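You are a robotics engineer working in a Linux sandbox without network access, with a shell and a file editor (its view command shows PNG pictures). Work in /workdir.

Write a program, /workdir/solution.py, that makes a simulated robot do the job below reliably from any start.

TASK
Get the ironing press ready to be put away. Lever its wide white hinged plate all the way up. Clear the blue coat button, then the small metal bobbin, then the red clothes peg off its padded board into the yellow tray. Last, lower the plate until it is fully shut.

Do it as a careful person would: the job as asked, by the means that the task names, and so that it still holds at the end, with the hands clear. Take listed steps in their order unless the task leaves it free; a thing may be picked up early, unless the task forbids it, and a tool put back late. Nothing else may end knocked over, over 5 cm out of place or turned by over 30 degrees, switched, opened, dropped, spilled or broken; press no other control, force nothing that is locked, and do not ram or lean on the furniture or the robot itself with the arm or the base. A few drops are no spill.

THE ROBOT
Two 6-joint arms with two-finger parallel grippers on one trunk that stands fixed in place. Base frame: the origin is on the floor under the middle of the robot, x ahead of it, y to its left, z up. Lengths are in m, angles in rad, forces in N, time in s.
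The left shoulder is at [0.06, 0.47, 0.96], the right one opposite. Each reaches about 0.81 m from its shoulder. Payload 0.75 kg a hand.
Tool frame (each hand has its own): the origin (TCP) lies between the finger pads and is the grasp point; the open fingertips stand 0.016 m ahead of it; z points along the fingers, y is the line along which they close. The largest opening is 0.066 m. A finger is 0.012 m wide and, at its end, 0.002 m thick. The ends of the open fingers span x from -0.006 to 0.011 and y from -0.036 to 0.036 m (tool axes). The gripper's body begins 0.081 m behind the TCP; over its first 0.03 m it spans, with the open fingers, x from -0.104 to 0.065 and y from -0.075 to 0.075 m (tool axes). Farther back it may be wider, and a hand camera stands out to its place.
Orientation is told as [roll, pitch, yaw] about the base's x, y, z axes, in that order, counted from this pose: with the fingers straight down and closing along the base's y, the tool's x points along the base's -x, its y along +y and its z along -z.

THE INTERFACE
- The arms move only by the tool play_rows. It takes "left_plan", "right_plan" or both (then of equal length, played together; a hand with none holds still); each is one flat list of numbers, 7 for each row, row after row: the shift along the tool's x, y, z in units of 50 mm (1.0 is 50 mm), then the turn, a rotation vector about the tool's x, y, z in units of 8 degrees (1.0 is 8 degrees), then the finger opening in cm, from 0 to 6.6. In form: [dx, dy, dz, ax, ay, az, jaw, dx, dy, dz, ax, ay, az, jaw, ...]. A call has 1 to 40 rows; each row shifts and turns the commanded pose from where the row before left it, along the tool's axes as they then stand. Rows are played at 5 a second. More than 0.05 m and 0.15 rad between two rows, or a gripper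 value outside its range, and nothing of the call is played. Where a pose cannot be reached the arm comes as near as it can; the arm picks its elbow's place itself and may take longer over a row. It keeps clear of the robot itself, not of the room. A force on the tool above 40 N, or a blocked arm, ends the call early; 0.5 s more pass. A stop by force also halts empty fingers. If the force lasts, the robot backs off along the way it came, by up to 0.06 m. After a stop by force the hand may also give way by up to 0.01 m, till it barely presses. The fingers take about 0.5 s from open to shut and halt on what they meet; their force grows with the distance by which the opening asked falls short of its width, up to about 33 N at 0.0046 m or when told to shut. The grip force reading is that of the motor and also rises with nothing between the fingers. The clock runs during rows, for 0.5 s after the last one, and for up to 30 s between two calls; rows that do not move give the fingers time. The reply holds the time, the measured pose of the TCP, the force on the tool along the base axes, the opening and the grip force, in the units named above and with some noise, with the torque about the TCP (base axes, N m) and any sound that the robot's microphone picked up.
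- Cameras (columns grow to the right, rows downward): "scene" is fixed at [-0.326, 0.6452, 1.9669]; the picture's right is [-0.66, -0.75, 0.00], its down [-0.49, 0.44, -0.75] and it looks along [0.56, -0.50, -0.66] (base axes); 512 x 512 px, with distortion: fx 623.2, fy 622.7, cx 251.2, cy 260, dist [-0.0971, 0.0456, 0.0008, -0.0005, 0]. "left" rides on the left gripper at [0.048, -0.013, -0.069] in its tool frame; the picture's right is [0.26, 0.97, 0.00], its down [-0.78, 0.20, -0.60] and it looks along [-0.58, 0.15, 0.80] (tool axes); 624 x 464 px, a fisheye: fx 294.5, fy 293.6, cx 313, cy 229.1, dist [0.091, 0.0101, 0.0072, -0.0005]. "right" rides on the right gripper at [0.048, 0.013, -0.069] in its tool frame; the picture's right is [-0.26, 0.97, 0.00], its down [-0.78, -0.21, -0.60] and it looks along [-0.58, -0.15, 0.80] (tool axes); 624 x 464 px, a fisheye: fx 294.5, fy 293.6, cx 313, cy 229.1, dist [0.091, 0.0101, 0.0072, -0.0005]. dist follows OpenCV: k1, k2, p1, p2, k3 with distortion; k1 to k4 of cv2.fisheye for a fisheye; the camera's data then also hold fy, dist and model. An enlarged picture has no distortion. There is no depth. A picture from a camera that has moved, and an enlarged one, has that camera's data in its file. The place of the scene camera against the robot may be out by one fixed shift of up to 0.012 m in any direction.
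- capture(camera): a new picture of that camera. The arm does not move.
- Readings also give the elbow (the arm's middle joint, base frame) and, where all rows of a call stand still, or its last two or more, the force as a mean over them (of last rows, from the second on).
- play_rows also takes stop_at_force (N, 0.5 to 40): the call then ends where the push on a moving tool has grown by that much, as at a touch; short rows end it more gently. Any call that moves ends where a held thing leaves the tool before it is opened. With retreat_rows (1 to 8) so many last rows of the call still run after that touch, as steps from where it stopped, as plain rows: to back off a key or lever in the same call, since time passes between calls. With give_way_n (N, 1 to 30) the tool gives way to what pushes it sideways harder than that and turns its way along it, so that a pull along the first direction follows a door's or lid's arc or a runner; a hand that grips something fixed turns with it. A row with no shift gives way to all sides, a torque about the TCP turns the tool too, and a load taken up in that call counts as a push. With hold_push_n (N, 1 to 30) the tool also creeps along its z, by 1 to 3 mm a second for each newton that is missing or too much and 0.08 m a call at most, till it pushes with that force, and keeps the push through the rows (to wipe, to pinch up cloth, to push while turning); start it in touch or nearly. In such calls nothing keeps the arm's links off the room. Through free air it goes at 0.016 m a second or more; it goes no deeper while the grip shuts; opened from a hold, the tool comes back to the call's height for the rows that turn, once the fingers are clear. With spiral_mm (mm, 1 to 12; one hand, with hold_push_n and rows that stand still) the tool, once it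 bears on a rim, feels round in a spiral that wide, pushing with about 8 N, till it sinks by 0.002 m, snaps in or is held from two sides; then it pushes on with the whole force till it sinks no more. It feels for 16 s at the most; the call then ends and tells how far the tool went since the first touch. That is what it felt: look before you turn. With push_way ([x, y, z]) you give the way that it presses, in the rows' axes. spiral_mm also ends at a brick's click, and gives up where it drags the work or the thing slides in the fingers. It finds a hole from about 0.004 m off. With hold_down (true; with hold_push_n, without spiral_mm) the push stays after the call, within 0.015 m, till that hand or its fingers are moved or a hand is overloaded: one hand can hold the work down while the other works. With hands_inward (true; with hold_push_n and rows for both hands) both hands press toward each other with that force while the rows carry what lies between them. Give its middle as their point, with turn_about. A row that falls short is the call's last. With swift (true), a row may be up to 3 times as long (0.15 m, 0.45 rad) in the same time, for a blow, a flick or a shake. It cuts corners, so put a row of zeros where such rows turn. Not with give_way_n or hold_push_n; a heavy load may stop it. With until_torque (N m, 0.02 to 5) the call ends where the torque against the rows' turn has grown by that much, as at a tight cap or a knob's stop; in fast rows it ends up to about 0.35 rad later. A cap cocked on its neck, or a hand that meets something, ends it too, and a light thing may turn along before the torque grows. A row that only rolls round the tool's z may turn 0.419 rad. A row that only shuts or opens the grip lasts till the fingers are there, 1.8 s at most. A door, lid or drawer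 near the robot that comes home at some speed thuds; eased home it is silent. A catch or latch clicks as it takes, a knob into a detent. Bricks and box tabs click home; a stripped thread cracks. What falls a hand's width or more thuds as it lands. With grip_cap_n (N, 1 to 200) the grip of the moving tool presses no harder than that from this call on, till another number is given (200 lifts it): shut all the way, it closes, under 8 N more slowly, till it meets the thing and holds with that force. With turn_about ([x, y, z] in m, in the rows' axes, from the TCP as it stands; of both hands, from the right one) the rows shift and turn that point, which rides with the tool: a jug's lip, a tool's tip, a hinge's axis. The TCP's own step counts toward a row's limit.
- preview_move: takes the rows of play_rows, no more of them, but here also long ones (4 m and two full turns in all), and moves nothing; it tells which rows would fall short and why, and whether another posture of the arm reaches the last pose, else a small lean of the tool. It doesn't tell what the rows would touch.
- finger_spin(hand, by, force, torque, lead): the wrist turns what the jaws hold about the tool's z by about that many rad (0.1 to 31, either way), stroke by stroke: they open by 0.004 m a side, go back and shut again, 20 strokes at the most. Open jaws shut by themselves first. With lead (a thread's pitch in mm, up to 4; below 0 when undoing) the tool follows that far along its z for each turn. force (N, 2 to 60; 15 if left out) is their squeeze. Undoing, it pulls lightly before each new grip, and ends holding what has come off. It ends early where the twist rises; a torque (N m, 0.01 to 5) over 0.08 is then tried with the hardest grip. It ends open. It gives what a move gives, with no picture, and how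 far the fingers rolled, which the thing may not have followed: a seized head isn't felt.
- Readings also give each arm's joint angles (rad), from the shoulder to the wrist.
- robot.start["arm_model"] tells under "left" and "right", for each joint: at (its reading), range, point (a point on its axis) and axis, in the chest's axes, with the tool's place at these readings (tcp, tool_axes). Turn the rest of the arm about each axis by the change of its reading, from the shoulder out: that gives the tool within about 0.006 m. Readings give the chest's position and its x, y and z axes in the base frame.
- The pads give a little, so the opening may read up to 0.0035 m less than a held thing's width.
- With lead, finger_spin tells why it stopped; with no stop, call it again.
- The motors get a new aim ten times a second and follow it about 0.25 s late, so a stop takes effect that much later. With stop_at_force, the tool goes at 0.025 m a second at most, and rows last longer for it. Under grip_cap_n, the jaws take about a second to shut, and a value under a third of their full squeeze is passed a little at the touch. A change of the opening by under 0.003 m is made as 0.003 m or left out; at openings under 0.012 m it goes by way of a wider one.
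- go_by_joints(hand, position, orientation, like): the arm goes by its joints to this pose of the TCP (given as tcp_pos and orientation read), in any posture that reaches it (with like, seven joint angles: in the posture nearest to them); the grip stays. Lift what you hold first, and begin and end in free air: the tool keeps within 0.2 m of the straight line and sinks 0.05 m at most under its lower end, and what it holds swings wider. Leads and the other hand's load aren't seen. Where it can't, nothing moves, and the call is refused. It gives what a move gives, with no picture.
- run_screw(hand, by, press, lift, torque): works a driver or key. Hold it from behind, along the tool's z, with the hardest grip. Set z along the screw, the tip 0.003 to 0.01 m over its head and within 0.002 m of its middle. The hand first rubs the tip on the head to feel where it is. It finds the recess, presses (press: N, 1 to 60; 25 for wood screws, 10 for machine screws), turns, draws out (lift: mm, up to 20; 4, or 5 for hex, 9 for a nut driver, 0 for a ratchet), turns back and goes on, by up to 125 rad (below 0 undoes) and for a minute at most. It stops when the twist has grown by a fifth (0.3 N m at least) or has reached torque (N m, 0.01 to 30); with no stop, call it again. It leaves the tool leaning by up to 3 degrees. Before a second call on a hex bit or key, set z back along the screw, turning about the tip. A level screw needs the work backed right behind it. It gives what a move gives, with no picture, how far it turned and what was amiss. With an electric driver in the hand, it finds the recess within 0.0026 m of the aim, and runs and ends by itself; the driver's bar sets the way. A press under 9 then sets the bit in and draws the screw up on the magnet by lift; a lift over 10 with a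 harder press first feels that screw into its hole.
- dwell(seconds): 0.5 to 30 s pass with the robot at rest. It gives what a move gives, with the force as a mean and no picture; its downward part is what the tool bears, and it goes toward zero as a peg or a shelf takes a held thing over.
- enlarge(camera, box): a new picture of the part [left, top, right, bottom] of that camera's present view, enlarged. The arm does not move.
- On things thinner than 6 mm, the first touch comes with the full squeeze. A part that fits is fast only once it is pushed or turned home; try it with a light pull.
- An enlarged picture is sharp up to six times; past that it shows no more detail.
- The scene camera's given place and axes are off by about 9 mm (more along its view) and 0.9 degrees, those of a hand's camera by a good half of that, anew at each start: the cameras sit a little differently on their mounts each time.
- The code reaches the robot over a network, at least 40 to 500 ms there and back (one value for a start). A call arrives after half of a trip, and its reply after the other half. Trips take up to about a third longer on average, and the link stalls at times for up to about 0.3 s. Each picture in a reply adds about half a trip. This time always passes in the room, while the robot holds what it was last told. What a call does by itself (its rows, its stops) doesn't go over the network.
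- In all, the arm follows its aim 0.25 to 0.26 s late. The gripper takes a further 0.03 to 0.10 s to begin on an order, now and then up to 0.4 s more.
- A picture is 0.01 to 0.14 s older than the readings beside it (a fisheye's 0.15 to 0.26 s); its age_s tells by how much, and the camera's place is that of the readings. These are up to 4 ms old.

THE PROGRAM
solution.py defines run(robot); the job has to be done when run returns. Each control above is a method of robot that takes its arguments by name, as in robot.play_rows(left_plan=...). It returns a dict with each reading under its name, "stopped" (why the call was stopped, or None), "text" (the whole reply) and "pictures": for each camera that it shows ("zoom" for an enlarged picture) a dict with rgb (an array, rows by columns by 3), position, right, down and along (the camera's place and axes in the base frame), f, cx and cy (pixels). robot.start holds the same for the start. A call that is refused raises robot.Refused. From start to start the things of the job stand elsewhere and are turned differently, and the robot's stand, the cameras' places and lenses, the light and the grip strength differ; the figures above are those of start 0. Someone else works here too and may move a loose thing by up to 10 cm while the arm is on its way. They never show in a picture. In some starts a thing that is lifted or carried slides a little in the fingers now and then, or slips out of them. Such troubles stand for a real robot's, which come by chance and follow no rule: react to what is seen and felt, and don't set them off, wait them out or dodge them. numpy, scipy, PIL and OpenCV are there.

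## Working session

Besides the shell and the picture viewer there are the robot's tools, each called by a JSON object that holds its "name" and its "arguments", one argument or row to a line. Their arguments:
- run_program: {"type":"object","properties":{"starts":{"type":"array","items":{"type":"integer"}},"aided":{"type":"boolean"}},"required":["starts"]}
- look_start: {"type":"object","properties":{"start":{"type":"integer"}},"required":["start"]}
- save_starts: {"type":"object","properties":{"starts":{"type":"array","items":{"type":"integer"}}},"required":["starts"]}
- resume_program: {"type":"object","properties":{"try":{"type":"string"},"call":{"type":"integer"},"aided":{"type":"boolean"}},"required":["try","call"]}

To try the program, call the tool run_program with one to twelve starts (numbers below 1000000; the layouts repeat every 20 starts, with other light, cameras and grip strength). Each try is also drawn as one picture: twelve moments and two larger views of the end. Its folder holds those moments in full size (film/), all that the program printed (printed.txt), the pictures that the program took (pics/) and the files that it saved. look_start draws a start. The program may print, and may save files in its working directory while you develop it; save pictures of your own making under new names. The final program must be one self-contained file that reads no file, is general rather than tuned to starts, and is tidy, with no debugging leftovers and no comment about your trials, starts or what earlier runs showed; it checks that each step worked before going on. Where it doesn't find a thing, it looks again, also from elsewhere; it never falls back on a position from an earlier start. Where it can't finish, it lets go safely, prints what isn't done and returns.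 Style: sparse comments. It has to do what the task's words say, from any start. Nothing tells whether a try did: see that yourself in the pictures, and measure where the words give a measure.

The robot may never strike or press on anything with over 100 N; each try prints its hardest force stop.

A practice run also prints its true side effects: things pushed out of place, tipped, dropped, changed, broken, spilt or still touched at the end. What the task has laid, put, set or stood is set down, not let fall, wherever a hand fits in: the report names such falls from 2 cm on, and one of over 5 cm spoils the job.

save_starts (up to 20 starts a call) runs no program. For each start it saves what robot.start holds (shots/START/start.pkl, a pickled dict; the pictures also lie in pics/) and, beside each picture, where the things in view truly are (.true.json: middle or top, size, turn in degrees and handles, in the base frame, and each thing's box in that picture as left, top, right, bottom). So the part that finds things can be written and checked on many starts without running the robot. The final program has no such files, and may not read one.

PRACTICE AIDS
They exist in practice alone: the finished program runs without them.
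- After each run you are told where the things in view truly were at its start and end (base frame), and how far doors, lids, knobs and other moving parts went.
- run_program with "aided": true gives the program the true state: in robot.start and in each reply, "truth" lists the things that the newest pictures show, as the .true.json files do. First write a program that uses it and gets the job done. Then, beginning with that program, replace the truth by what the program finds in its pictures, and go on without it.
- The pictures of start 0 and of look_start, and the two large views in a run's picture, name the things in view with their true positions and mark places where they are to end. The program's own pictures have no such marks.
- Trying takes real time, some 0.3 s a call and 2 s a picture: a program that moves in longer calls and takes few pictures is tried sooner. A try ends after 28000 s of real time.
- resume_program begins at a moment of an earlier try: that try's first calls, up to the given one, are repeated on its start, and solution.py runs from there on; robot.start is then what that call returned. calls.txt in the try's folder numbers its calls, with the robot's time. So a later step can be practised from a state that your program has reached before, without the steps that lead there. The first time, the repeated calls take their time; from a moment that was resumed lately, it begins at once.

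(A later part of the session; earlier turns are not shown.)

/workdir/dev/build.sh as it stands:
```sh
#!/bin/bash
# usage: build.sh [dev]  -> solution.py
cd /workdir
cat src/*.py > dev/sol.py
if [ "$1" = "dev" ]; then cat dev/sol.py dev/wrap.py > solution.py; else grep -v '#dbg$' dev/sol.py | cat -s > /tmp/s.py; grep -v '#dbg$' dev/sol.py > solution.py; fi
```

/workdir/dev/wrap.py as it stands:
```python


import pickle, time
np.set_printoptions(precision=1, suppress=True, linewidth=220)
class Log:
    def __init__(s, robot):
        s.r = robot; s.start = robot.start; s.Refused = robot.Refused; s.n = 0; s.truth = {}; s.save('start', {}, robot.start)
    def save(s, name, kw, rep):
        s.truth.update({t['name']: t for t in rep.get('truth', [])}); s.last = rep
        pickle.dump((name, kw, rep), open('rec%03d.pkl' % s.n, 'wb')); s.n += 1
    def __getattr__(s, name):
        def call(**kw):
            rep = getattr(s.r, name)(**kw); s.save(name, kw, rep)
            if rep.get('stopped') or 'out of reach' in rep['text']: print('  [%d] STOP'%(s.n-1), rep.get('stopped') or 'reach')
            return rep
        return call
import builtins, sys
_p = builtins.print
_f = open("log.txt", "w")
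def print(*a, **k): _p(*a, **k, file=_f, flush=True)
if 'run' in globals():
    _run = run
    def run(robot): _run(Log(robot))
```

{"name": "run_program", "arguments": {
  "starts": [78,79,80,81,82,83,84,85,86,87]
}}

```text
start 78: the program ran to its end; ended at 254 s after 151 calls; force stops 0; side effects: none; picture: runs/041_start78/film.png
truly, at the start (base frame, m): ironing press plate middle [0.54, -0.04, 0.998], turned to 25.0 degrees (shut 0.0, open 60.0); coat button middle [0.47, -0.02, 0.887], turned 90.0 degrees; battery tray middle [0.34, 0.16, 0.811], turned 90.0 degrees; empty bobbin middle [0.46, 0.06, 0.891], turned 90.0 degrees; clothes peg middle [0.445, 0.15, 0.89], turned 90.0 degrees; sewing machine stitch dial middle [0.498, 0.53, 1.0], turned to 0.0 degrees (shut 0.0, open 180.0); red thread spool middle [0.59, 0.53, 1.106], turned 90.0 degrees; sewing machine handwheel middle [0.57, 0.468, 1.02], turned to 0.0 degrees (shut 0.0, open 360.0); sewing machine run switch middle [0.497, 0.53, 0.905], turned to -0.0 degrees (shut 0.0, open 50.0); bobbin winder spindle middle [0.58, 0.65, 1.083], turned to 0.0 degrees (shut 0.0, open 360.0); sewing machine middle [0.545, 0.71, 0.97], turned -90.0 degrees
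truly, at the end (base frame, m): ironing press plate middle [0.596, -0.04, 1.085], turned to 59.3 degrees (shut 0.0, open 60.0); coat button middle [0.469, -0.029, 0.887], turned 93.0 degrees; battery tray middle [0.34, 0.16, 0.811], turned 90.0 degrees; empty bobbin middle [0.46, 0.06, 0.891], turned 90.0 degrees; clothes peg middle [0.445, 0.15, 0.89], turned 90.0 degrees; ironing press heat dial middle [0.427, 0.09, 0.834], turned to 0.0 degrees (shut 0.0, open 180.0); ironing press heating shoe middle [0.568, -0.04, 1.075], turned to 1.2 degrees (shut -2.0, open 2.0); sewing machine handwheel middle [0.57, 0.468, 1.02], turned to 0.0 degrees (shut 0.0, open 360.0); sewing machine stitch dial middle [0.498, 0.53, 1.0], turned to 0.0 degrees (shut 0.0, open 180.0); ironing press middle [0.57, -0.04, 0.875], turned -90.0 degrees; sewing machine run switch middle [0.497, 0.53, 0.905], turned to -0.0 degrees (shut 0.0, open 50.0); right sewing drawer middle [0.456, 0.0, 0.684], slid to 0.0 (shut 0.0, open 0.32)
truly, parts that move: ironing press plate turns from 0 (shut) to 60 (open) degrees: 25 at the start, 24.4 to 60 on the way, 59.3 at the end; sewing machine stitch dial turns from 0 (shut) to 180 (open) degrees: 0 at the start, 0 to 0 on the way, 0 at the end; sewing machine handwheel turns from 0 (shut) to 360 (open) degrees: 0 at the start, 0 to 0 on the way, 0 at the end; sewing machine run switch turns from 0 (shut) to 50 (open) degrees: -0 at the start, -0 to -0 on the way, -0 at the end; bobbin winder spindle turns from 0 (shut) to 360 (open) degrees: 0 at the start, 0 to 0 on the way, 0 at the end; ironing press heat dial turns from 0 (shut) to 180 (open) degrees: 0 at the start, 0 to 0 on the way, 0 at the end; ironing press heating shoe turns from -2 (shut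) to 2 (open) degrees: 0.7 at the start, 0.5 to 1.2 on the way, 1.2 at the end; right sewing drawer slides from 0 (shut) to 320 (open) mm: 0 at the start, 0 to 0 on the way, 0 at the end
Stopped because the blue coat button could not be moved. Not done: put the blue coat button into the tray; put the metal bobbin into the tray; put the red clothes peg into the tray; shut the plate.

start 79: the program ran to its end; ended at 251 s after 143 calls; force stops 0; side effects: none; picture: runs/041_start79/film.png
truly, at the start (base frame, m): ironing press plate middle [0.54, -0.04, 0.998], turned to 25.0 degrees (shut 0.0, open 60.0); coat button middle [0.47, -0.02, 0.887], turned 90.0 degrees; battery tray middle [0.34, 0.16, 0.811], turned 90.0 degrees; empty bobbin middle [0.46, 0.06, 0.891], turned 90.0 degrees; clothes peg middle [0.445, 0.15, 0.89], turned 90.0 degrees; sewing machine stitch dial middle [0.498, 0.53, 1.0], turned to 0.0 degrees (shut 0.0, open 180.0); red thread spool middle [0.59, 0.53, 1.106], turned 90.0 degrees; sewing machine handwheel middle [0.57, 0.468, 1.02], turned to 0.0 degrees (shut 0.0, open 360.0); sewing machine run switch middle [0.497, 0.53, 0.905], turned to -0.0 degrees (shut 0.0, open 50.0); bobbin winder spindle middle [0.58, 0.65, 1.083], turned to 0.0 degrees (shut 0.0, open 360.0); sewing machine middle [0.545, 0.71, 0.97], turned -90.0 degrees
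truly, at the end (base frame, m): ironing press plate middle [0.536, -0.04, 0.921], turned to -0.0 degrees (shut 0.0, open 60.0); coat button middle [0.36, 0.136, 0.806], turned 118.0 degrees; battery tray middle [0.338, 0.159, 0.811], turned 90.0 degrees; empty bobbin middle [0.357, 0.184, 0.81], turned 133.0 degrees; clothes peg middle [0.321, 0.162, 0.809], turned 89.0 degrees
truly, parts that move: ironing press plate turns from 0 (shut) to 60 (open) degrees: 25 at the start, -0 to 60 on the way, -0 at the end; sewing machine stitch dial turns from 0 (shut) to 180 (open) degrees: 0 at the start, 0 to 0 on the way, 0 at the end; sewing machine handwheel turns from 0 (shut) to 360 (open) degrees: 0 at the start, 0 to 0 on the way, 0 at the end; sewing machine run switch turns from 0 (shut) to 50 (open) degrees: -0 at the start, -0 to -0 on the way, -0 at the end; bobbin winder spindle turns from 0 (shut) to 360 (open) degrees: 0 at the start, 0 to 0 on the way, 0 at the end; ironing press heating shoe turns from -2 (shut) to 2 (open) degrees: 0.7 at the start, 0 to 1.2 on the way, 0 at the end; right sewing drawer slides from 0 (shut) to 320 (open) mm: 0 at the start, 0 to 0 on the way, 0 at the end; ironing press heat dial turns from 0 (shut) to 180 (open) degrees: 0 at the start, 0 to 0 on the way, 0 at the end
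Done: the button, the bobbin and the peg are in the tray, and the press is shut.

start 80: the program ran to its end; ended at 319 s after 173 calls; force stops 0; side effects: none; picture: runs/041_start80/film.png
truly, at the start (base frame, m): ironing press plate middle [0.59, 0.01, 0.998], turned to 25.0 degrees (shut 0.0, open 60.0); coat button middle [0.52, 0.03, 0.887], turned 90.0 degrees; battery tray middle [0.368, 0.245, 0.811], turned 89.0 degrees; empty bobbin middle [0.51, 0.11, 0.891], turned 90.0 degrees; clothes peg middle [0.495, 0.2, 0.89], turned 90.0 degrees; sewing machine stitch dial middle [0.548, 0.58, 1.0], turned to 0.0 degrees (shut 0.0, open 180.0); sewing machine handwheel middle [0.62, 0.518, 1.02], turned to 0.0 degrees (shut 0.0, open 360.0); red thread spool middle [0.64, 0.58, 1.106], turned 90.0 degrees; sewing machine run switch middle [0.547, 0.58, 0.905], turned to -0.0 degrees (shut 0.0, open 50.0); bobbin winder spindle middle [0.63, 0.7, 1.083], turned to 0.0 degrees (shut 0.0, open 360.0); sewing machine winder switch middle [0.62, 0.76, 1.093], turned to -0.0 degrees (shut 0.0, open 50.0)
truly, at the end (base frame, m): ironing press plate middle [0.586, 0.01, 0.921], turned to -0.0 degrees (shut 0.0, open 60.0); coat button middle [0.39, 0.275, 0.806], turned 100.0 degrees; battery tray middle [0.369, 0.246, 0.811], turned 89.0 degrees; empty bobbin middle [0.388, 0.217, 0.81], turned 64.0 degrees; clothes peg middle [0.373, 0.248, 0.809], turned 175.0 degrees; ironing press heat dial middle [0.477, 0.14, 0.834], turned to 0.0 degrees (shut 0.0, open 180.0)
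truly, parts that move: ironing press plate turns from 0 (shut) to 60 (open) degrees: 25 at the start, -0 to 60 on the way, -0 at the end; sewing machine stitch dial turns from 0 (shut) to 180 (open) degrees: 0 at the start, 0 to 0 on the way, 0 at the end; sewing machine handwheel turns from 0 (shut) to 360 (open) degrees: 0 at the start, 0 to 0 on the way, 0 at the end; sewing machine run switch turns from 0 (shut) to 50 (open) degrees: -0 at the start, -0 to -0 on the way, -0 at the end; bobbin winder spindle turns from 0 (shut) to 360 (open) degrees: 0 at the start, 0 to 0 on the way, 0 at the end; sewing machine winder switch turns from 0 (shut) to 50 (open) degrees: -0 at the start, -0 to -0 on the way, -0 at the end; ironing press heat dial turns from 0 (shut) to 180 (open) degrees: 0 at the start, 0 to 0 on the way, 0 at the end; ironing press heating shoe turns from -2 (shut) to 2 (open) degrees: 0.7 at the start, -0 to 1.2 on the way, -0 at the end
Done: the button, the bobbin and the peg are in the tray, and the press is shut.

start 81: the program ran to its end; ended at 267 s after 136 calls; force stops 0; side effects: none; picture: runs/041_start81/film.png
truly, at the start (base frame, m): ironing press plate middle [0.54, -0.04, 0.998], turned to 25.0 degrees (shut 0.0, open 60.0); coat button middle [0.47, -0.02, 0.887], turned 90.0 degrees; battery tray middle [0.326, 0.094, 0.811], turned -91.0 degrees; empty bobbin middle [0.46, 0.06, 0.891], turned 90.0 degrees; clothes peg middle [0.445, 0.15, 0.89], turned 90.0 degrees; sewing machine stitch dial middle [0.498, 0.53, 1.0], turned to 0.0 degrees (shut 0.0, open 180.0); red thread spool middle [0.59, 0.53, 1.106], turned 90.0 degrees; sewing machine handwheel middle [0.57, 0.468, 1.02], turned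 to 0.0 degrees (shut 0.0, open 360.0); sewing machine run switch middle [0.497, 0.53, 0.905], turned to -0.0 degrees (shut 0.0, open 50.0); bobbin winder spindle middle [0.58, 0.65, 1.083], turned to 0.0 degrees (shut 0.0, open 360.0); sewing machine winder switch middle [0.57, 0.71, 1.093], turned to -0.0 degrees (shut 0.0, open 50.0); sewing machine middle [0.545, 0.71, 0.97], turned -90.0 degrees
truly, at the end (base frame, m): ironing press plate middle [0.536, -0.04, 0.921], turned to -0.0 degrees (shut 0.0, open 60.0); coat button middle [0.343, 0.066, 0.806], turned 98.0 degrees; battery tray middle [0.328, 0.105, 0.811], turned -91.0 degrees; empty bobbin middle [0.351, 0.131, 0.81], turned 142.0 degrees; clothes peg middle [0.327, 0.105, 0.809], turned 151.0 degrees
truly, parts that move: ironing press plate turns from 0 (shut) to 60 (open) degrees: 25 at the start, -0 to 58.8 on the way, -0 at the end; sewing machine stitch dial turns from 0 (shut) to 180 (open) degrees: 0 at the start, 0 to 0 on the way, 0 at the end; sewing machine handwheel turns from 0 (shut) to 360 (open) degrees: 0 at the start, 0 to 0 on the way, 0 at the end; sewing machine run switch turns from 0 (shut) to 50 (open) degrees: -0 at the start, -0 to -0 on the way, -0 at the end; bobbin winder spindle turns from 0 (shut) to 360 (open) degrees: 0 at the start, 0 to 0 on the way, 0 at the end; sewing machine winder switch turns from 0 (shut) to 50 (open) degrees: -0 at the start, -0 to -0 on the way, -0 at the end; ironing press heating shoe turns from -2 (shut) to 2 (open) degrees: 0.7 at the start, 0 to 1.2 on the way, 0 at the end; right sewing drawer slides from 0 (shut) to 320 (open) mm: 0 at the start, 0 to 0 on the way, 0 at the end
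Done: the button, the bobbin and the peg are in the tray, and the press is shut.

start 82: the program ran to its end; ended at 307 s after 181 calls; force stops 1, the hardest at 40 N; side effects: none; picture: runs/041_start82/film.png
truly, at the start (base frame, m): ironing press plate middle [0.59, -0.09, 0.998], turned to 25.0 degrees (shut 0.0, open 60.0); coat button middle [0.52, -0.07, 0.887], turned 90.0 degrees; battery tray middle [0.371, 0.149, 0.811], turned -84.0 degrees; empty bobbin middle [0.51, 0.01, 0.891], turned 90.0 degrees; clothes peg middle [0.495, 0.1, 0.89], turned 90.0 degrees; sewing machine stitch dial middle [0.548, 0.48, 1.0], turned to 0.0 degrees (shut 0.0, open 180.0); red thread spool middle [0.64, 0.48, 1.106], turned 90.0 degrees; sewing machine handwheel middle [0.62, 0.418, 1.02], turned to 0.0 degrees (shut 0.0, open 360.0); sewing machine run switch middle [0.547, 0.48, 0.905], turned to -0.0 degrees (shut 0.0, open 50.0); bobbin winder spindle middle [0.63, 0.6, 1.083], turned to 0.0 degrees (shut 0.0, open 360.0); sewing machine winder switch middle [0.62, 0.66, 1.093], turned to -0.0 degrees (shut 0.0, open 50.0); sewing machine middle [0.595, 0.66, 0.97], turned -90.0 degrees
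truly, at the end (base frame, m): ironing press plate middle [0.586, -0.09, 0.921], turned to -0.0 degrees (shut 0.0, open 60.0); coat button middle [0.392, 0.123, 0.806], turned 102.0 degrees; battery tray middle [0.375, 0.151, 0.811], turned -84.0 degrees; empty bobbin middle [0.39, 0.18, 0.81], turned 108.0 degrees; clothes peg middle [0.356, 0.154, 0.809], turned 89.0 degrees
truly, parts that move: ironing press plate turns from 0 (shut) to 60 (open) degrees: 25 at the start, -0 to 60 on the way, -0 at the end; sewing machine stitch dial turns from 0 (shut) to 180 (open) degrees: 0 at the start, 0 to 0 on the way, 0 at the end; sewing machine handwheel turns from 0 (shut) to 360 (open) degrees: 0 at the start, 0 to 0 on the way, 0 at the end; sewing machine run switch turns from 0 (shut) to 50 (open) degrees: -0 at the start, -0 to -0 on the way, -0 at the end; bobbin winder spindle turns from 0 (shut) to 360 (open) degrees: 0 at the start, 0 to 0 on the way, 0 at the end; sewing machine winder switch turns from 0 (shut) to 50 (open) degrees: -0 at the start, -0 to -0 on the way, -0 at the end; ironing press heating shoe turns from -2 (shut) to 2 (open) degrees: 0.7 at the start, 0 to 1.2 on the way, 0 at the end; ironing press heat dial turns from 0 (shut) to 180 (open) degrees: 0 at the start, 0 to 0 on the way, 0 at the end
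Done: the button, the bobbin and the peg are in the tray, and the press is shut.

start 83: the program ran to its end; ended at 331 s after 169 calls; force stops 0; side effects: none; picture: runs/041_start83/film.png
truly, at the start (base frame, m): ironing press plate middle [0.59, -0.04, 0.998], turned to 25.0 degrees (shut 0.0, open 60.0); coat button middle [0.52, -0.02, 0.887], turned 90.0 degrees; battery tray middle [0.369, 0.118, 0.811], turned -87.0 degrees; empty bobbin middle [0.51, 0.06, 0.891], turned 90.0 degrees; clothes peg middle [0.495, 0.15, 0.89], turned 90.0 degrees; sewing machine stitch dial middle [0.548, 0.53, 1.0], turned to 0.0 degrees (shut 0.0, open 180.0); red thread spool middle [0.64, 0.53, 1.106], turned 90.0 degrees; sewing machine handwheel middle [0.62, 0.468, 1.02], turned to 0.0 degrees (shut 0.0, open 360.0); sewing machine run switch middle [0.547, 0.53, 0.905], turned to -0.0 degrees (shut 0.0, open 50.0); bobbin winder spindle middle [0.63, 0.65, 1.083], turned to 0.0 degrees (shut 0.0, open 360.0); sewing machine winder switch middle [0.62, 0.71, 1.093], turned to -0.0 degrees (shut 0.0, open 50.0); sewing machine middle [0.595, 0.71, 0.97], turned -90.0 degrees
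truly, at the end (base frame, m): ironing press plate middle [0.586, -0.04, 0.921], turned to -0.0 degrees (shut 0.0, open 60.0); coat button middle [0.391, 0.091, 0.806], turned 96.0 degrees; battery tray middle [0.37, 0.125, 0.811], turned -87.0 degrees; empty bobbin middle [0.389, 0.152, 0.81], turned 110.0 degrees; clothes peg middle [0.356, 0.122, 0.809], turned 97.0 degrees
truly, parts that move: ironing press plate turns from 0 (shut) to 60 (open) degrees: 25 at the start, -0 to 60 on the way, -0 at the end; sewing machine stitch dial turns from 0 (shut) to 180 (open) degrees: 0 at the start, 0 to 0 on the way, 0 at the end; sewing machine handwheel turns from 0 (shut) to 360 (open) degrees: 0 at the start, 0 to 0 on the way, 0 at the end; sewing machine run switch turns from 0 (shut) to 50 (open) degrees: -0 at the start, -0 to -0 on the way, -0 at the end; bobbin winder spindle turns from 0 (shut) to 360 (open) degrees: 0 at the start, 0 to 0 on the way, 0 at the end; sewing machine winder switch turns from 0 (shut) to 50 (open) degrees: -0 at the start, -0 to -0 on the way, -0 at the end; ironing press heat dial turns from 0 (shut) to 180 (open) degrees: 0 at the start, 0 to 0 on the way, 0 at the end; ironing press heating shoe turns from -2 (shut) to 2 (open) degrees: 0.7 at the start, 0 to 1.2 on the way, 0 at the end
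Done: the button, the bobbin and the peg are in the tray, and the press is shut.

start 84: the program ran to its end; ended at 269 s after 152 calls; force stops 1, the hardest at 40 N; side effects: none; picture: runs/041_start84/film.png
truly, at the start (base frame, m): ironing press plate middle [0.59, -0.04, 0.998], turned to 25.0 degrees (shut 0.0, open 60.0); coat button middle [0.52, -0.02, 0.887], turned 90.0 degrees; battery tray middle [0.374, 0.195, 0.811], turned -87.0 degrees; empty bobbin middle [0.51, 0.06, 0.891], turned 90.0 degrees; clothes peg middle [0.495, 0.15, 0.89], turned 90.0 degrees; sewing machine stitch dial middle [0.548, 0.53, 1.0], turned to 0.0 degrees (shut 0.0, open 180.0); sewing machine handwheel middle [0.62, 0.468, 1.02], turned to 0.0 degrees (shut 0.0, open 360.0); red thread spool middle [0.64, 0.53, 1.106], turned 90.0 degrees; sewing machine run switch middle [0.547, 0.53, 0.905], turned to -0.0 degrees (shut 0.0, open 50.0); bobbin winder spindle middle [0.63, 0.65, 1.083], turned to 0.0 degrees (shut 0.0, open 360.0); sewing machine winder switch middle [0.62, 0.71, 1.093], turned to -0.0 degrees (shut 0.0, open 50.0); sewing machine middle [0.595, 0.71, 0.97], turned -90.0 degrees
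truly, at the end (base frame, m): ironing press plate middle [0.586, -0.04, 0.921], turned to -0.0 degrees (shut 0.0, open 60.0); coat button middle [0.398, 0.165, 0.806], turned 94.0 degrees; battery tray middle [0.374, 0.197, 0.811], turned -86.0 degrees; empty bobbin middle [0.395, 0.221, 0.81], turned 106.0 degrees; clothes peg middle [0.367, 0.187, 0.809], turned 94.0 degrees
truly, parts that move: ironing press plate turns from 0 (shut) to 60 (open) degrees: 25 at the start, -0 to 60 on the way, -0 at the end; sewing machine stitch dial turns from 0 (shut) to 180 (open) degrees: 0 at the start, 0 to 0 on the way, 0 at the end; sewing machine handwheel turns from 0 (shut) to 360 (open) degrees: 0 at the start, 0 to 0 on the way, 0 at the end; sewing machine run switch turns from 0 (shut) to 50 (open) degrees: -0 at the start, -0 to -0 on the way, -0 at the end; bobbin winder spindle turns from 0 (shut) to 360 (open) degrees: 0 at the start, 0 to 0 on the way, 0 at the end; sewing machine winder switch turns from 0 (shut) to 50 (open) degrees: -0 at the start, -0 to -0 on the way, -0 at the end; ironing press heat dial turns from 0 (shut) to 180 (open) degrees: 0 at the start, 0 to 0 on the way, 0 at the end; ironing press heating shoe turns from -2 (shut) to 2 (open) degrees: 0.7 at the start, 0 to 1.2 on the way, 0 at the end
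Done: the button, the bobbin and the peg are in the tray, and the press is shut.

start 85: the program ran to its end; ended at 232 s after 142 calls; force stops 1, the hardest at 40 N; side effects: none; picture: runs/041_start85/film.png
truly, at the start (base frame, m): ironing press plate middle [0.59, -0.09, 0.998], turned to 25.0 degrees (shut 0.0, open 60.0); coat button middle [0.52, -0.07, 0.887], turned 90.0 degrees; battery tray middle [0.374, 0.211, 0.811], turned -88.0 degrees; empty bobbin middle [0.51, 0.01, 0.891], turned 90.0 degrees; clothes peg middle [0.495, 0.1, 0.89], turned 90.0 degrees; sewing machine stitch dial middle [0.548, 0.48, 1.0], turned to 0.0 degrees (shut 0.0, open 180.0); red thread spool middle [0.64, 0.48, 1.106], turned 90.0 degrees; sewing machine handwheel middle [0.62, 0.418, 1.02], turned to 0.0 degrees (shut 0.0, open 360.0); sewing machine run switch middle [0.547, 0.48, 0.905], turned to -0.0 degrees (shut 0.0, open 50.0); bobbin winder spindle middle [0.63, 0.6, 1.083], turned to 0.0 degrees (shut 0.0, open 360.0); sewing machine winder switch middle [0.62, 0.66, 1.093], turned to -0.0 degrees (shut 0.0, open 50.0); sewing machine middle [0.595, 0.66, 0.97], turned -90.0 degrees
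truly, at the end (base frame, m): ironing press plate middle [0.586, -0.09, 0.921], turned to -0.0 degrees (shut 0.0, open 60.0); coat button middle [0.392, 0.188, 0.806], turned 98.0 degrees; battery tray middle [0.377, 0.216, 0.811], turned -88.0 degrees; empty bobbin middle [0.396, 0.243, 0.81], turned 99.0 degrees; clothes peg middle [0.364, 0.217, 0.809], turned 82.0 degrees
truly, parts that move: ironing press plate turns from 0 (shut) to 60 (open) degrees: 25 at the start, -0 to 60 on the way, -0 at the end; sewing machine stitch dial turns from 0 (shut) to 180 (open) degrees: 0 at the start, 0 to 0 on the way, 0 at the end; sewing machine handwheel turns from 0 (shut) to 360 (open) degrees: 0 at the start, 0 to 0 on the way, 0 at the end; sewing machine run switch turns from 0 (shut) to 50 (open) degrees: -0 at the start, -0 to -0 on the way, -0 at the end; bobbin winder spindle turns from 0 (shut) to 360 (open) degrees: 0 at the start, 0 to 0 on the way, 0 at the end; sewing machine winder switch turns from 0 (shut) to 50 (open) degrees: -0 at the start, -0 to -0 on the way, -0 at the end; ironing press heating shoe turns from -2 (shut) to 2 (open) degrees: 0.7 at the start, -0 to 1.2 on the way, -0 at the end; ironing press heat dial turns from 0 (shut) to 180 (open) degrees: 0 at the start, 0 to 0 on the way, 0 at the end
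Done: the button, the bobbin and the peg are in the tray, and the press is shut.

start 86: the program ran to its end; ended at 290 s after 152 calls; force stops 0; side effects: none; picture: runs/041_start86/film.png
truly, at the start (base frame, m): ironing press plate middle [0.59, -0.09, 0.998], turned to 25.0 degrees (shut 0.0, open 60.0); coat button middle [0.52, -0.07, 0.887], turned 90.0 degrees; battery tray middle [0.369, 0.109, 0.811], turned -91.0 degrees; empty bobbin middle [0.51, 0.01, 0.891], turned 90.0 degrees; clothes peg middle [0.495, 0.1, 0.89], turned 90.0 degrees; sewing machine stitch dial middle [0.548, 0.48, 1.0], turned to 0.0 degrees (shut 0.0, open 180.0); red thread spool middle [0.64, 0.48, 1.106], turned 90.0 degrees; sewing machine handwheel middle [0.62, 0.418, 1.02], turned to 0.0 degrees (shut 0.0, open 360.0); sewing machine run switch middle [0.547, 0.48, 0.905], turned to -0.0 degrees (shut 0.0, open 50.0); bobbin winder spindle middle [0.63, 0.6, 1.083], turned to 0.0 degrees (shut 0.0, open 360.0); sewing machine winder switch middle [0.62, 0.66, 1.093], turned to -0.0 degrees (shut 0.0, open 50.0); sewing machine middle [0.595, 0.66, 0.97], turned -90.0 degrees
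truly, at the end (base frame, m): ironing press plate middle [0.586, -0.09, 0.921], turned to -0.0 degrees (shut 0.0, open 60.0); coat button middle [0.389, 0.074, 0.806], turned 85.0 degrees; battery tray middle [0.371, 0.103, 0.811], turned -91.0 degrees; empty bobbin middle [0.388, 0.132, 0.81], turned 137.0 degrees; clothes peg middle [0.354, 0.108, 0.809], turned 85.0 degrees
truly, parts that move: ironing press plate turns from 0 (shut) to 60 (open) degrees: 25 at the start, -0 to 60 on the way, -0 at the end; sewing machine stitch dial turns from 0 (shut) to 180 (open) degrees: 0 at the start, 0 to 0 on the way, 0 at the end; sewing machine handwheel turns from 0 (shut) to 360 (open) degrees: 0 at the start, 0 to 0 on the way, 0 at the end; sewing machine run switch turns from 0 (shut) to 50 (open) degrees: -0 at the start, -0 to -0 on the way, -0 at the end; bobbin winder spindle turns from 0 (shut) to 360 (open) degrees: 0 at the start, 0 to 0 on the way, 0 at the end; sewing machine winder switch turns from 0 (shut) to 50 (open) degrees: -0 at the start, -0 to -0 on the way, -0 at the end; ironing press heating shoe turns from -2 (shut) to 2 (open) degrees: 0.7 at the start, -0 to 1.2 on the way, -0 at the end; right sewing drawer slides from 0 (shut) to 320 (open) mm: 0 at the start, 0 to 0 on the way, 0 at the end
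Done: the button, the bobbin and the peg are in the tray, and the press is shut.

start 87: the program ran to its end; ended at 649 s after 389 calls; force stops 0; side effects: none; picture: runs/041_start87/film.png
truly, at the start (base frame, m): ironing press plate middle [0.54, 0.01, 0.998], turned to 25.0 degrees (shut 0.0, open 60.0); coat button middle [0.47, 0.03, 0.887], turned 90.0 degrees; battery tray middle [0.318, 0.179, 0.811], turned 91.0 degrees; empty bobbin middle [0.46, 0.11, 0.891], turned 90.0 degrees; clothes peg middle [0.445, 0.2, 0.89], turned 90.0 degrees; sewing machine stitch dial middle [0.498, 0.58, 1.0], turned to 0.0 degrees (shut 0.0, open 180.0); sewing machine handwheel middle [0.57, 0.518, 1.02], turned to 0.0 degrees (shut 0.0, open 360.0); red thread spool middle [0.59, 0.58, 1.106], turned 90.0 degrees; sewing machine run switch middle [0.497, 0.58, 0.905], turned to -0.0 degrees (shut 0.0, open 50.0); bobbin winder spindle middle [0.58, 0.7, 1.083], turned to 0.0 degrees (shut 0.0, open 360.0); sewing machine middle [0.545, 0.76, 0.97], turned -90.0 degrees
truly, at the end (base frame, m): ironing press plate middle [0.536, 0.01, 0.921], turned to -0.0 degrees (shut 0.0, open 60.0); coat button middle [0.337, 0.148, 0.806], turned 90.0 degrees; battery tray middle [0.317, 0.181, 0.811], turned 91.0 degrees; empty bobbin middle [0.334, 0.206, 0.81], turned 97.0 degrees; clothes peg middle [0.307, 0.187, 0.809], turned 90.0 degrees
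truly, parts that move: ironing press plate turns from 0 (shut) to 60 (open) degrees: 25 at the start, -0 to 60 on the way, -0 at the end; sewing machine stitch dial turns from 0 (shut) to 180 (open) degrees: 0 at the start, 0 to 0 on the way, 0 at the end; sewing machine handwheel turns from 0 (shut) to 360 (open) degrees: 0 at the start, 0 to 0 on the way, 0 at the end; sewing machine run switch turns from 0 (shut) to 50 (open) degrees: -0 at the start, -0 to -0 on the way, -0 at the end; bobbin winder spindle turns from 0 (shut) to 360 (open) degrees: 0 at the start, 0 to 0 on the way, 0 at the end; ironing press heating shoe turns from -2 (shut) to 2 (open) degrees: 0.7 at the start, 0 to 1.2 on the way, 0 at the end; right sewing drawer slides from 0 (shut) to 320 (open) mm: 0 at the start, 0 to 0 on the way, 0 at the end; ironing press heat dial turns from 0 (shut) to 180 (open) degrees: 0 at the start, 0 to 0 on the way, 0 at the end
Done: the button, the bobbin and the peg are in the tray, and the press is shut.
```

```bash
cd /workdir; ls runs/041_start78/pics | tr '\n' ' '; echo; cut -c1-150 runs/041_start78/calls.txt | sed -n 30,110p; cat runs/041_start87/printed.txt
```

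```text
000_left.json 000_left.png 000_right.json 000_right.png 000_scene.json 000_scene.png 002_left.json 002_left.png 005_right.json 005_right.png 008_right.json 008_right.png 015_left.json 015_left.png 029_left.json 029_left.png 032_left.json 032_left.png 034_left.json 034_left.png 036_left.json 036_left.png 039_left.json 039_left.png 041_left.json 041_left.png 049_left.json 049_left.png 052_left.json 052_left.png 057_left.json 057_left.png 067_left.json 067_left.png 071_left.json 071_left.png 081_left.json 081_left.png 087_left.json 087_left.png 091_left.json 091_left.png 096_left.json 096_left.png 105_left.json 105_left.png 111_left.json 111_left.png 121_left.json 121_left.png 124_left.json 124_left.png 128_left.json 128_left.png 131_left.json 131_left.png 141_left.json 141_left.png 144_left.json 144_left.png 153_left.json 153_left.png 158_left.json 158_left.png 167_left.json 167_left.png 172_left.json 172_left.png 181_left.json 181_left.png 
30 50.5 s play_rows
31 50.8 s capture
32 52.8 s play_rows
33 53.0 s capture
34 54.1 s play_rows
35 55.6 s play_rows
36 57.8 s play_rows
37 59.7 s play_rows
38 63.9 s play_rows
39 64.1 s capture
40 66.5 s play_rows
41 68.6 s play_rows
42 68.8 s capture
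43 73.4 s play_rows
44 74.6 s play_rows
45 75.7 s play_rows
46 75.9 s capture
47 77.5 s play_rows
48 78.6 s play_rows
49 79.7 s play_rows
50 80.8 s play_rows
51 82.6 s play_rows
52 84.9 s play_rows
53 87.8 s play_rows
54 88.0 s capture
55 92.6 s play_rows
56 93.8 s play_rows
57 94.0 s capture
58 95.8 s play_rows
59 97.0 s play_rows
60 98.1 s play_rows
61 99.2 s play_rows
62 101.4 s play_rows
63 104.0 s play_rows
64 106.7 s play_rows
65 107.0 s capture
66 111.5 s play_rows
67 112.7 s play_rows
68 113.9 s play_rows
69 115.0 s play_rows
70 115.3 s capture
71 117.2 s play_rows
72 120.0 s play_rows
73 120.2 s capture
74 124.9 s play_rows
75 126.1 s play_rows
76 127.2 s play_rows
77 127.5 s capture
78 129.2 s play_rows
79 130.3 s play_rows
80 131.7 s play_rows
81 132.8 s play_rows
82 135.3 s play_rows
83 137.7 s play_rows
84 140.6 s play_rows
85 140.8 s capture
86 145.5 s play_rows
87 146.7 s play_rows
88 147.9 s play_rows
89 149.1 s play_rows
90 149.4 s capture
91 151.3 s play_rows
92 152.4 s play_rows
93 153.6 s play_rows
94 154.8 s play_rows
95 156.5 s play_rows
96 159.1 s play_rows
97 162.0 s play_rows
98 162.2 s capture
99 166.7 s play_rows
100 167.9 s play_rows
101 168.1 s capture
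102 170.0 s play_rows
103 172.8 s play_rows
104 173.1 s capture
105 177.8 s play_rows
106 179.0 s play_rows
107 179.2 s capture
108 181.2 s play_rows
109 182.3 s play_rows
110 183.7 s play_rows
Done: the button, the bobbin and the peg are in the tray, and the press is shut.
```

View /workdir/runs/041_start78/film.png

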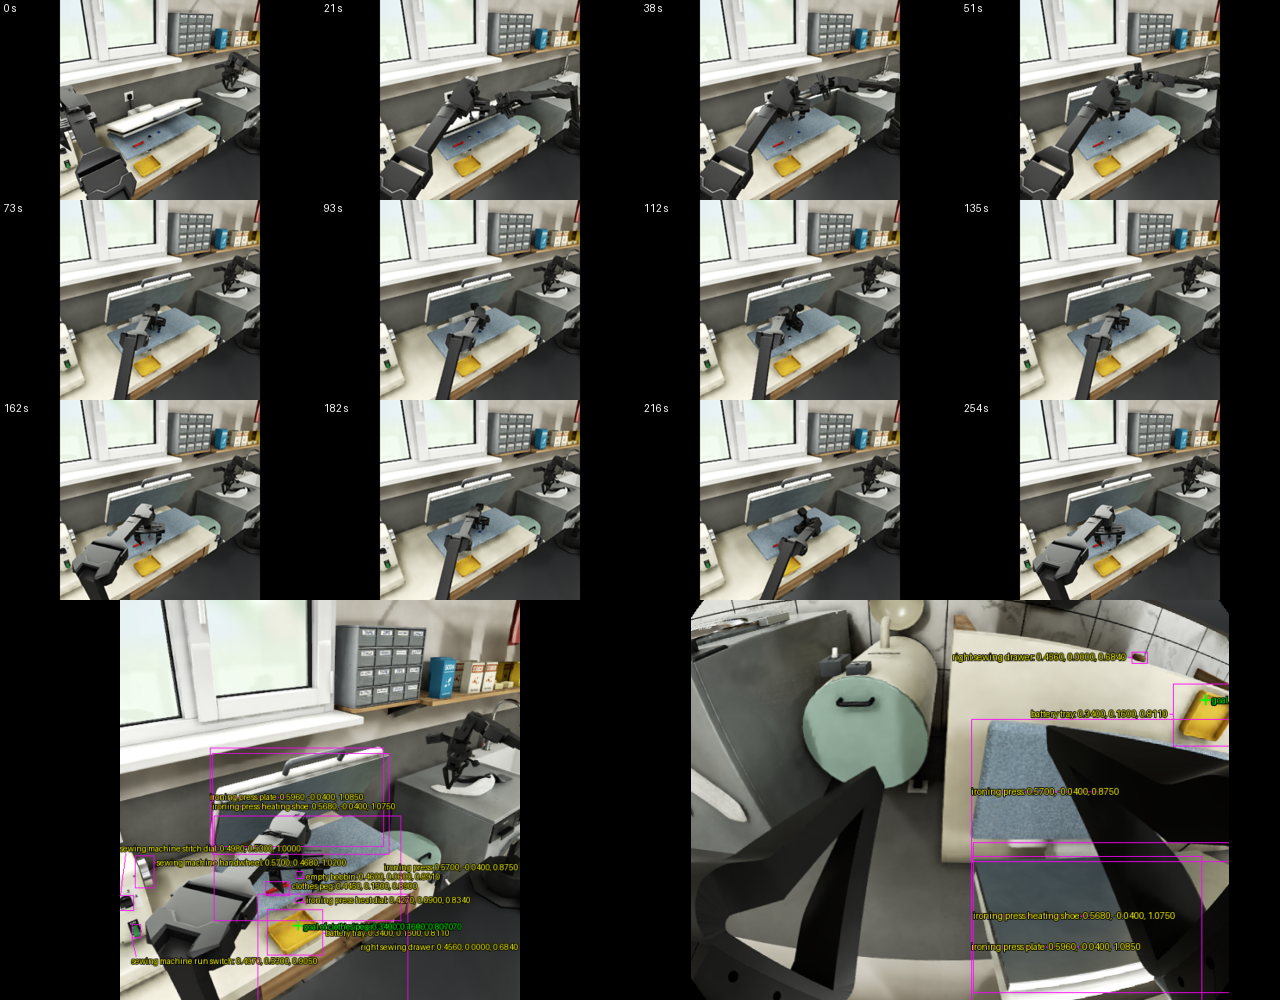

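```bash
cd /workdir; cat dev/m2.py; python dev/m2.py 041_start78 49 9; cat src/d_arm.py
```

```text
import cv2, glob, numpy as np, sys
run, lo, n = sys.argv[1], int(sys.argv[2]), int(sys.argv[3])
fs=[f for f in sorted(glob.glob('/workdir/runs/%s/pics/*.png'%run)) if int(f.split('/')[-1][:3])>=lo][:n]
ims=[]
for f in fs:
    im=cv2.resize(cv2.imread(f),(312,232),interpolation=cv2.INTER_AREA); cv2.putText(im,f.split('/')[-1][:-4],(4,16),0,0.55,(0,255,255),2); ims.append(im)
while len(ims)%5: ims.append(0*ims[0])
cv2.imwrite('/workdir/pics/v.png',np.vstack([np.hstack(ims[i:i+5]) for i in range(0,len(ims),5)]))
FRICTION_LAG, MOST_LAG = np.array([0.005, 0.013, 0.008, 0.003, 0.007, 0.005]), 0.04
SOFTNESS = 1 / np.array([150, 125, 300, 70, 110, np.inf])
BIAS_SPREAD = np.r_[[0.02, 0.012, 0.012], [0.8 * DEG] * 3, np.array([1.2, 0.8, 0.8, 2.2, 2.2, 2.2]) * DEG]
BIAS_DRIFT = np.r_[[0.002] * 3, [0.6 * DEG] * 3, np.zeros(6)]
VIEW_SLACK = np.r_[[0.0005] * 3, [0.15 * DEG] * 3]


def difference(goal, pose):
    return np.r_[goal[0] - pose[0], rotvec(goal[1] @ pose[1].T)]


def nudged(pose, twist):
    return pose[0] + twist[:3], rot(twist[3:]) @ pose[1]


def shifted(pose, shift):
    return pose[0] + shift, pose[1]


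class Joints:
    """Kinematics of one arm."""

    def __init__(self, start, hand):
        model = start["arm_model"][hand]
        chest, axes = np.array(start["chest position"]), np.array(start["chest axes"])
        self.used = np.ptp(model["range"], axis=1) > 0.1
        self.zero, self.range = np.array(model["at"])[self.used], np.array(model["range"])[self.used]
        self.points = np.array(model["point"])[self.used] @ axes + chest
        self.axes = unit(np.array(model["axis"])[self.used] @ axes)
        self.tool = np.array(model["tcp"]) @ axes + chest, (np.array(model["tool_axes"]) @ axes).T
        self.reach = np.linalg.norm(self.points[[2, 4]] - self.points[[1, 2]], axis=1).sum()

    def chain(self, angles):
        """The tool's pose, and a point on each joint's axis with its direction."""
        turn, shift, points, axes = np.eye(3), np.zeros(3), [], []
        for point, axis, own in zip(self.points, self.axes, rot(self.axes * (angles - self.zero)[:, None])):
            points.append(turn @ point + shift)
            axes.append(turn @ axis)
            shift, turn = shift + turn @ (point - own @ point), turn @ own
        return (turn @ self.tool[0] + shift, turn @ self.tool[1]), np.array(points), np.array(axes)

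    def forward(self, angles):
        """The tool's pose and Jacobian."""
        pose, points, axes = self.chain(angles)
        return pose, np.vstack([np.cross(axes, pose[0] - points).T, axes.T])

    def solve(self, pose, angles):
        """Joint angles for a pose, and by how much they miss it."""
        weight = np.r_[1, 1, 1, 0.2, 0.2, 0.2]
        for _ in range(40):
            reached, jacobian = self.forward(angles)
            miss, jacobian = difference(pose, reached) * weight, jacobian * weight[:, None]
            if np.linalg.norm(miss) < 3e-5:
                break
            step = jacobian.T @ np.linalg.solve(jacobian @ jacobian.T + 1e-4 * np.eye(6), miss)
            angles = np.clip(angles + step * min(1, 0.3 / abs(step).max()), *self.range.T)
        return angles, np.linalg.norm(miss)


class Arm:
    """One arm. Poses are true ones unless they are called read.

    The two differ by a bias (a shift, a turn of the tool, an offset of each joint), kept in a Kalman filter.
    """

    def __init__(self, robot, hand):
        self.robot, self.hand, self.joints = robot, hand, Joints(robot.start, hand)
        self.side = 1 if hand == "left" else -1
        self.mount, self.bias, self.doubt = np.zeros(6), np.zeros(12), np.diag(BIAS_SPREAD ** 2)
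        self.lag = np.array([-FRICTION_LAG, FRICTION_LAG])
        self.jaw = OPEN
        self.take(robot.start)
        self.aim, self.learnt_at = self.read, self.angles

    def take(self, reply):
        self.read, self.width = read_pose(reply, self.hand), reply[self.hand + "_width"]
        self.force = np.array(reply[self.hand + "_contact_force"])
        self.angles = self.joints.solve(self.read, np.array(reply[self.hand + "_joint angles"])[self.joints.used])[0]

    def effect(self, angles):
        """The matrix that makes the tool's error out of the bias."""
        pose, jacobian = self.joints.forward(angles)
        return np.hstack([np.eye(6), np.vstack([jacobian[:3], pose[1].T @ jacobian[3:]])])

    @property
    def error(self):
        return self.effect(self.angles) @ self.bias

    @property
    def pose(self):
        return true_pose(self.read, self.error)

    @property
    def empty(self):
        return self.width < 0.0015

    def as_read(self, pose, near=None):
        angles = self.angles if near is None else near
        for _ in range(2):
            error = self.effect(angles) @ self.bias
            read = pose[0] - error[:3], pose[1] @ rot(-error[3:])
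            angles = self.joints.solve(read, angles)[0]
        return read, angles

    def error_modes(self, slack):
        """Independent modes of the tool's unknown error here, and what each tells of the bias."""
        self.doubt += np.diag(BIAS_DRIFT ** 2) * min(np.linalg.norm(self.angles - self.learnt_at), 1.0)
        self.learnt_at, effect = self.angles, self.effect(self.angles)
        modes = np.linalg.cholesky(effect @ self.doubt @ effect.T + np.diag(slack ** 2))
        return modes, np.linalg.solve(modes, effect @ self.doubt).T

    def calibrate(self, view, press):
        """Learn from the board's outline in a view taken here."""
        modes, gain = self.error_modes(VIEW_SLACK)
        fit = fit_error(view, press, self.error, modes)
        if fit:
            self.bias += gain @ fit[0]
            self.doubt -= gain @ (np.eye(6) - fit[1]) @ gain.T
        return fit is not None

    def feel(self, way, distance, spread):
        """Learn from a touch that the tool lies this much farther along a direction."""
        modes, gain = self.error_modes(VIEW_SLACK * 0.1)
        seen = way @ modes[:3]
        gain = gain @ seen / np.sqrt(seen @ seen + spread ** 2)
        self.bias += gain * distance / np.sqrt(seen @ seen + spread ** 2)
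        self.doubt -= np.outer(gain, gain)

    def view(self, picture=None):
        picture = picture or self.robot.capture(camera=self.hand)["pictures"][self.hand]
        return View(picture, self.read, self.width, self.mount, self.error)

    def play(self, aims, step=0.03, rest=1, **limits):
        """Send the aim through these read poses; tell whether it got to the end."""
        rows, last = [], self.aim
        for aim in aims:
            twist = difference(aim, last)
            count = int(max(np.linalg.norm(twist[:3]) / step, np.linalg.norm(twist[3:]) / (3.5 * step))) + 1
            for _ in range(count):
                rows.append((np.r_[twist[:3] @ last[1] / 0.05, twist[3:] @ last[1] / (8 * DEG)] / count,
                             nudged(last, twist / count)))
                last = rows[-1][1]
        rows += [(np.zeros(6), last)] * rest
        for first in range(0, len(rows), 40):
            batch = rows[first:first + 40]
            plan = [float(value) for row, _ in batch for value in (*row, 100 * self.jaw)]
            reply = self.robot.play_rows(**{self.hand + "_plan": plan}, **limits)
            self.take(reply)
            self.aim = batch[-1][1]
            if reply["stopped"] or "out of reach" in reply["text"]:
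                self.aim = self.read
                return False
        return True

    def lead(self, most=MOST_LAG):
        """How far each joint's aim lies beyond the joint."""
        return np.clip(self.joints.solve(self.aim, self.angles)[0] - self.angles, -most, most)

    def review(self, planned, start, last):
        """After a free move, learn the joints' lag. If that is far from the plan, the robot has another aim."""
        if abs(self.lead(np.inf) - planned).max() < 0.05:
            lead, middle = self.lead(), self.lag.mean(0)
            ways = [lead < middle, lead > middle] & (abs(self.angles - last) > 0.004)
            self.lag += 0.5 * ways * (lead - self.lag)
        elif abs(self.angles - start).max() > 0.2:
            print('   RESYNC', self.hand, (self.lead(np.inf) - planned) * 1000)  #dbg
            self.aim = nudged(self.read, self.joints.forward(self.angles)[1] @ planned)

    def go(self, *poses, step=0.03, within=None, touch=False):
        """Move through poses, leading each joint by what its friction holds back."""
        for attempt in range(4):
            aims, start, angles, lead = [], self.angles, self.angles, self.lead()
            back, forth = (np.minimum(self.lag[0], lead), np.maximum(self.lag[1], lead)) if attempt else self.lag
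            for pose in poses:
                before, (goal, angles) = angles, self.as_read(pose, angles)
                lead = np.where(abs(angles - before) > 0.0015, np.where(angles > before, forth, back), lead)
                aims.append(nudged(goal, self.joints.forward(angles)[1] @ lead))
            if not self.play(aims, step):
                return False
            if not touch:
                self.review(lead, start, before)
            if within is None or np.linalg.norm(self.read[0] - goal[0]) < within:
                break
            poses = poses[-1:]
        return True

    def push(self, poses, forces):
        """Move through close poses while the tool exerts these forces."""
        turn = self.as_read(poses[-1])[1] - self.angles
        friction = self.lag.mean(0) + np.clip(turn / 0.01, -1, 1) * np.diff(self.lag, axis=0)[0] / 2
        angles, aims = self.angles, []
        for pose, force in zip(poses, forces):
            read, angles = self.as_read(pose, angles)
            jacobian = self.joints.forward(angles)[1]
            aims.append(nudged(read, jacobian @ (friction + SOFTNESS * (force @ jacobian[:3]))))
        return self.play(aims, rest=0)

    def lowest_tip(self):
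        tcp, axes = self.pose
        tips = [[x, y * self.width / 2, TIP_Z] for x in (TIP_NEAR, TIP_FAR) for y in (-1, 1)]
        return (tcp + tips @ axes.T)[:, 2].min()

    def touch_down(self, pose, level, tolerance):
        """Lower the fingertips onto the level that they should meet at this pose; tell whether they did.

        The aim sinks on the way the arm yields, so that the tips press straight down and drag nothing.
        """
        above = shifted(pose, 0.007 * Z)
        if not self.go(above, step=0.015, within=0.002) or np.linalg.norm(self.pose[0] - above[0]) > 0.009:
            print('      NOT ABOVE', (self.pose[0] - above[0]) * 1000, self.lead(1) * 1000)  #dbg
            return False
        jacobian = self.joints.forward(self.angles)[1]
        sink = jacobian @ (SOFTNESS * jacobian[2])
        via = [pose]
        for depth in (0.008, 0.014, 0.020):
            if not self.go(*via, nudged(pose, -depth * sink / sink[2]), step=0.005, touch=True):
                return False
            print('      touch', depth, (self.pose[0] - pose[0]) * 1000, 'tip %.1f' % (1000 * (self.lowest_tip() - level)), self.force)  #dbg
            if self.pose[0][2] - pose[0][2] + depth > 0.005:
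                return self.lowest_tip() - level < tolerance
            via = []
        return False

    def set_jaw(self, opening, **limits):
        self.jaw = opening
        for _ in range(4):
            before = self.width
            self.play([], rest=3, **limits)
            if abs(self.width - before) < 0.001 or abs(self.width - opening) < 0.001:
                break

    def heading_to(self, point):
        return np.arctan2(*(point - self.joints.points[1])[1::-1])

    def to_wrist(self, pose):
        """From the shoulder to the wrist."""
        hand = np.linalg.norm(self.joints.tool[0] - self.joints.points[4])
        return pose[0] - hand * pose[1][:, 2] - self.joints.points[1]
```

View /workdir/pics/v.png

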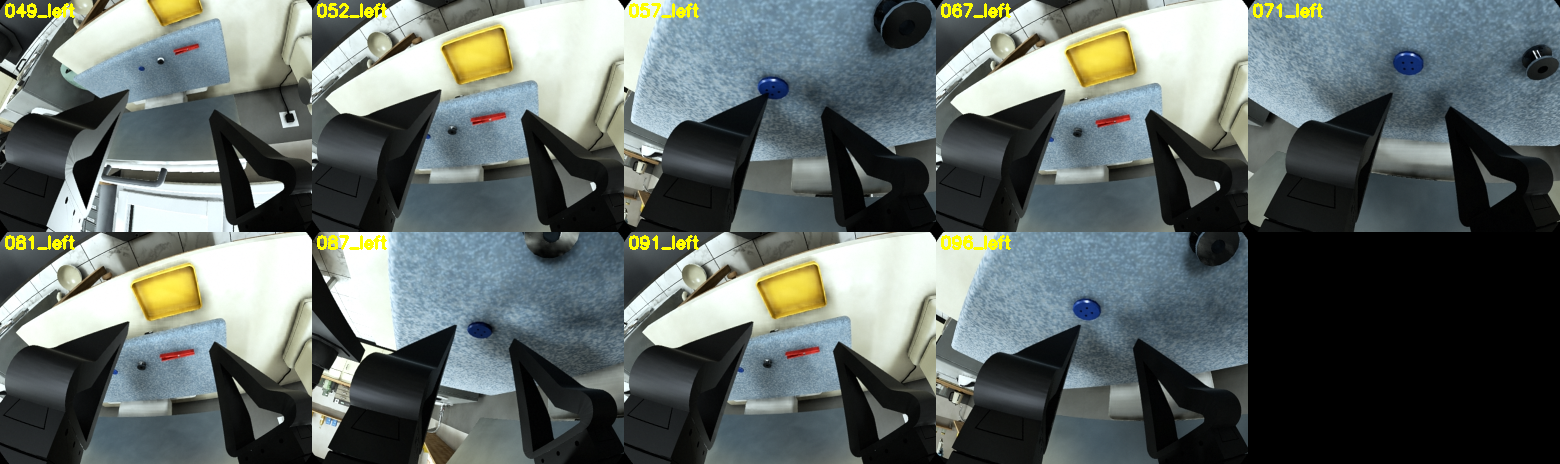

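```bash
cd /workdir; bash dev/build.sh dev
```

```text
(no output)
```

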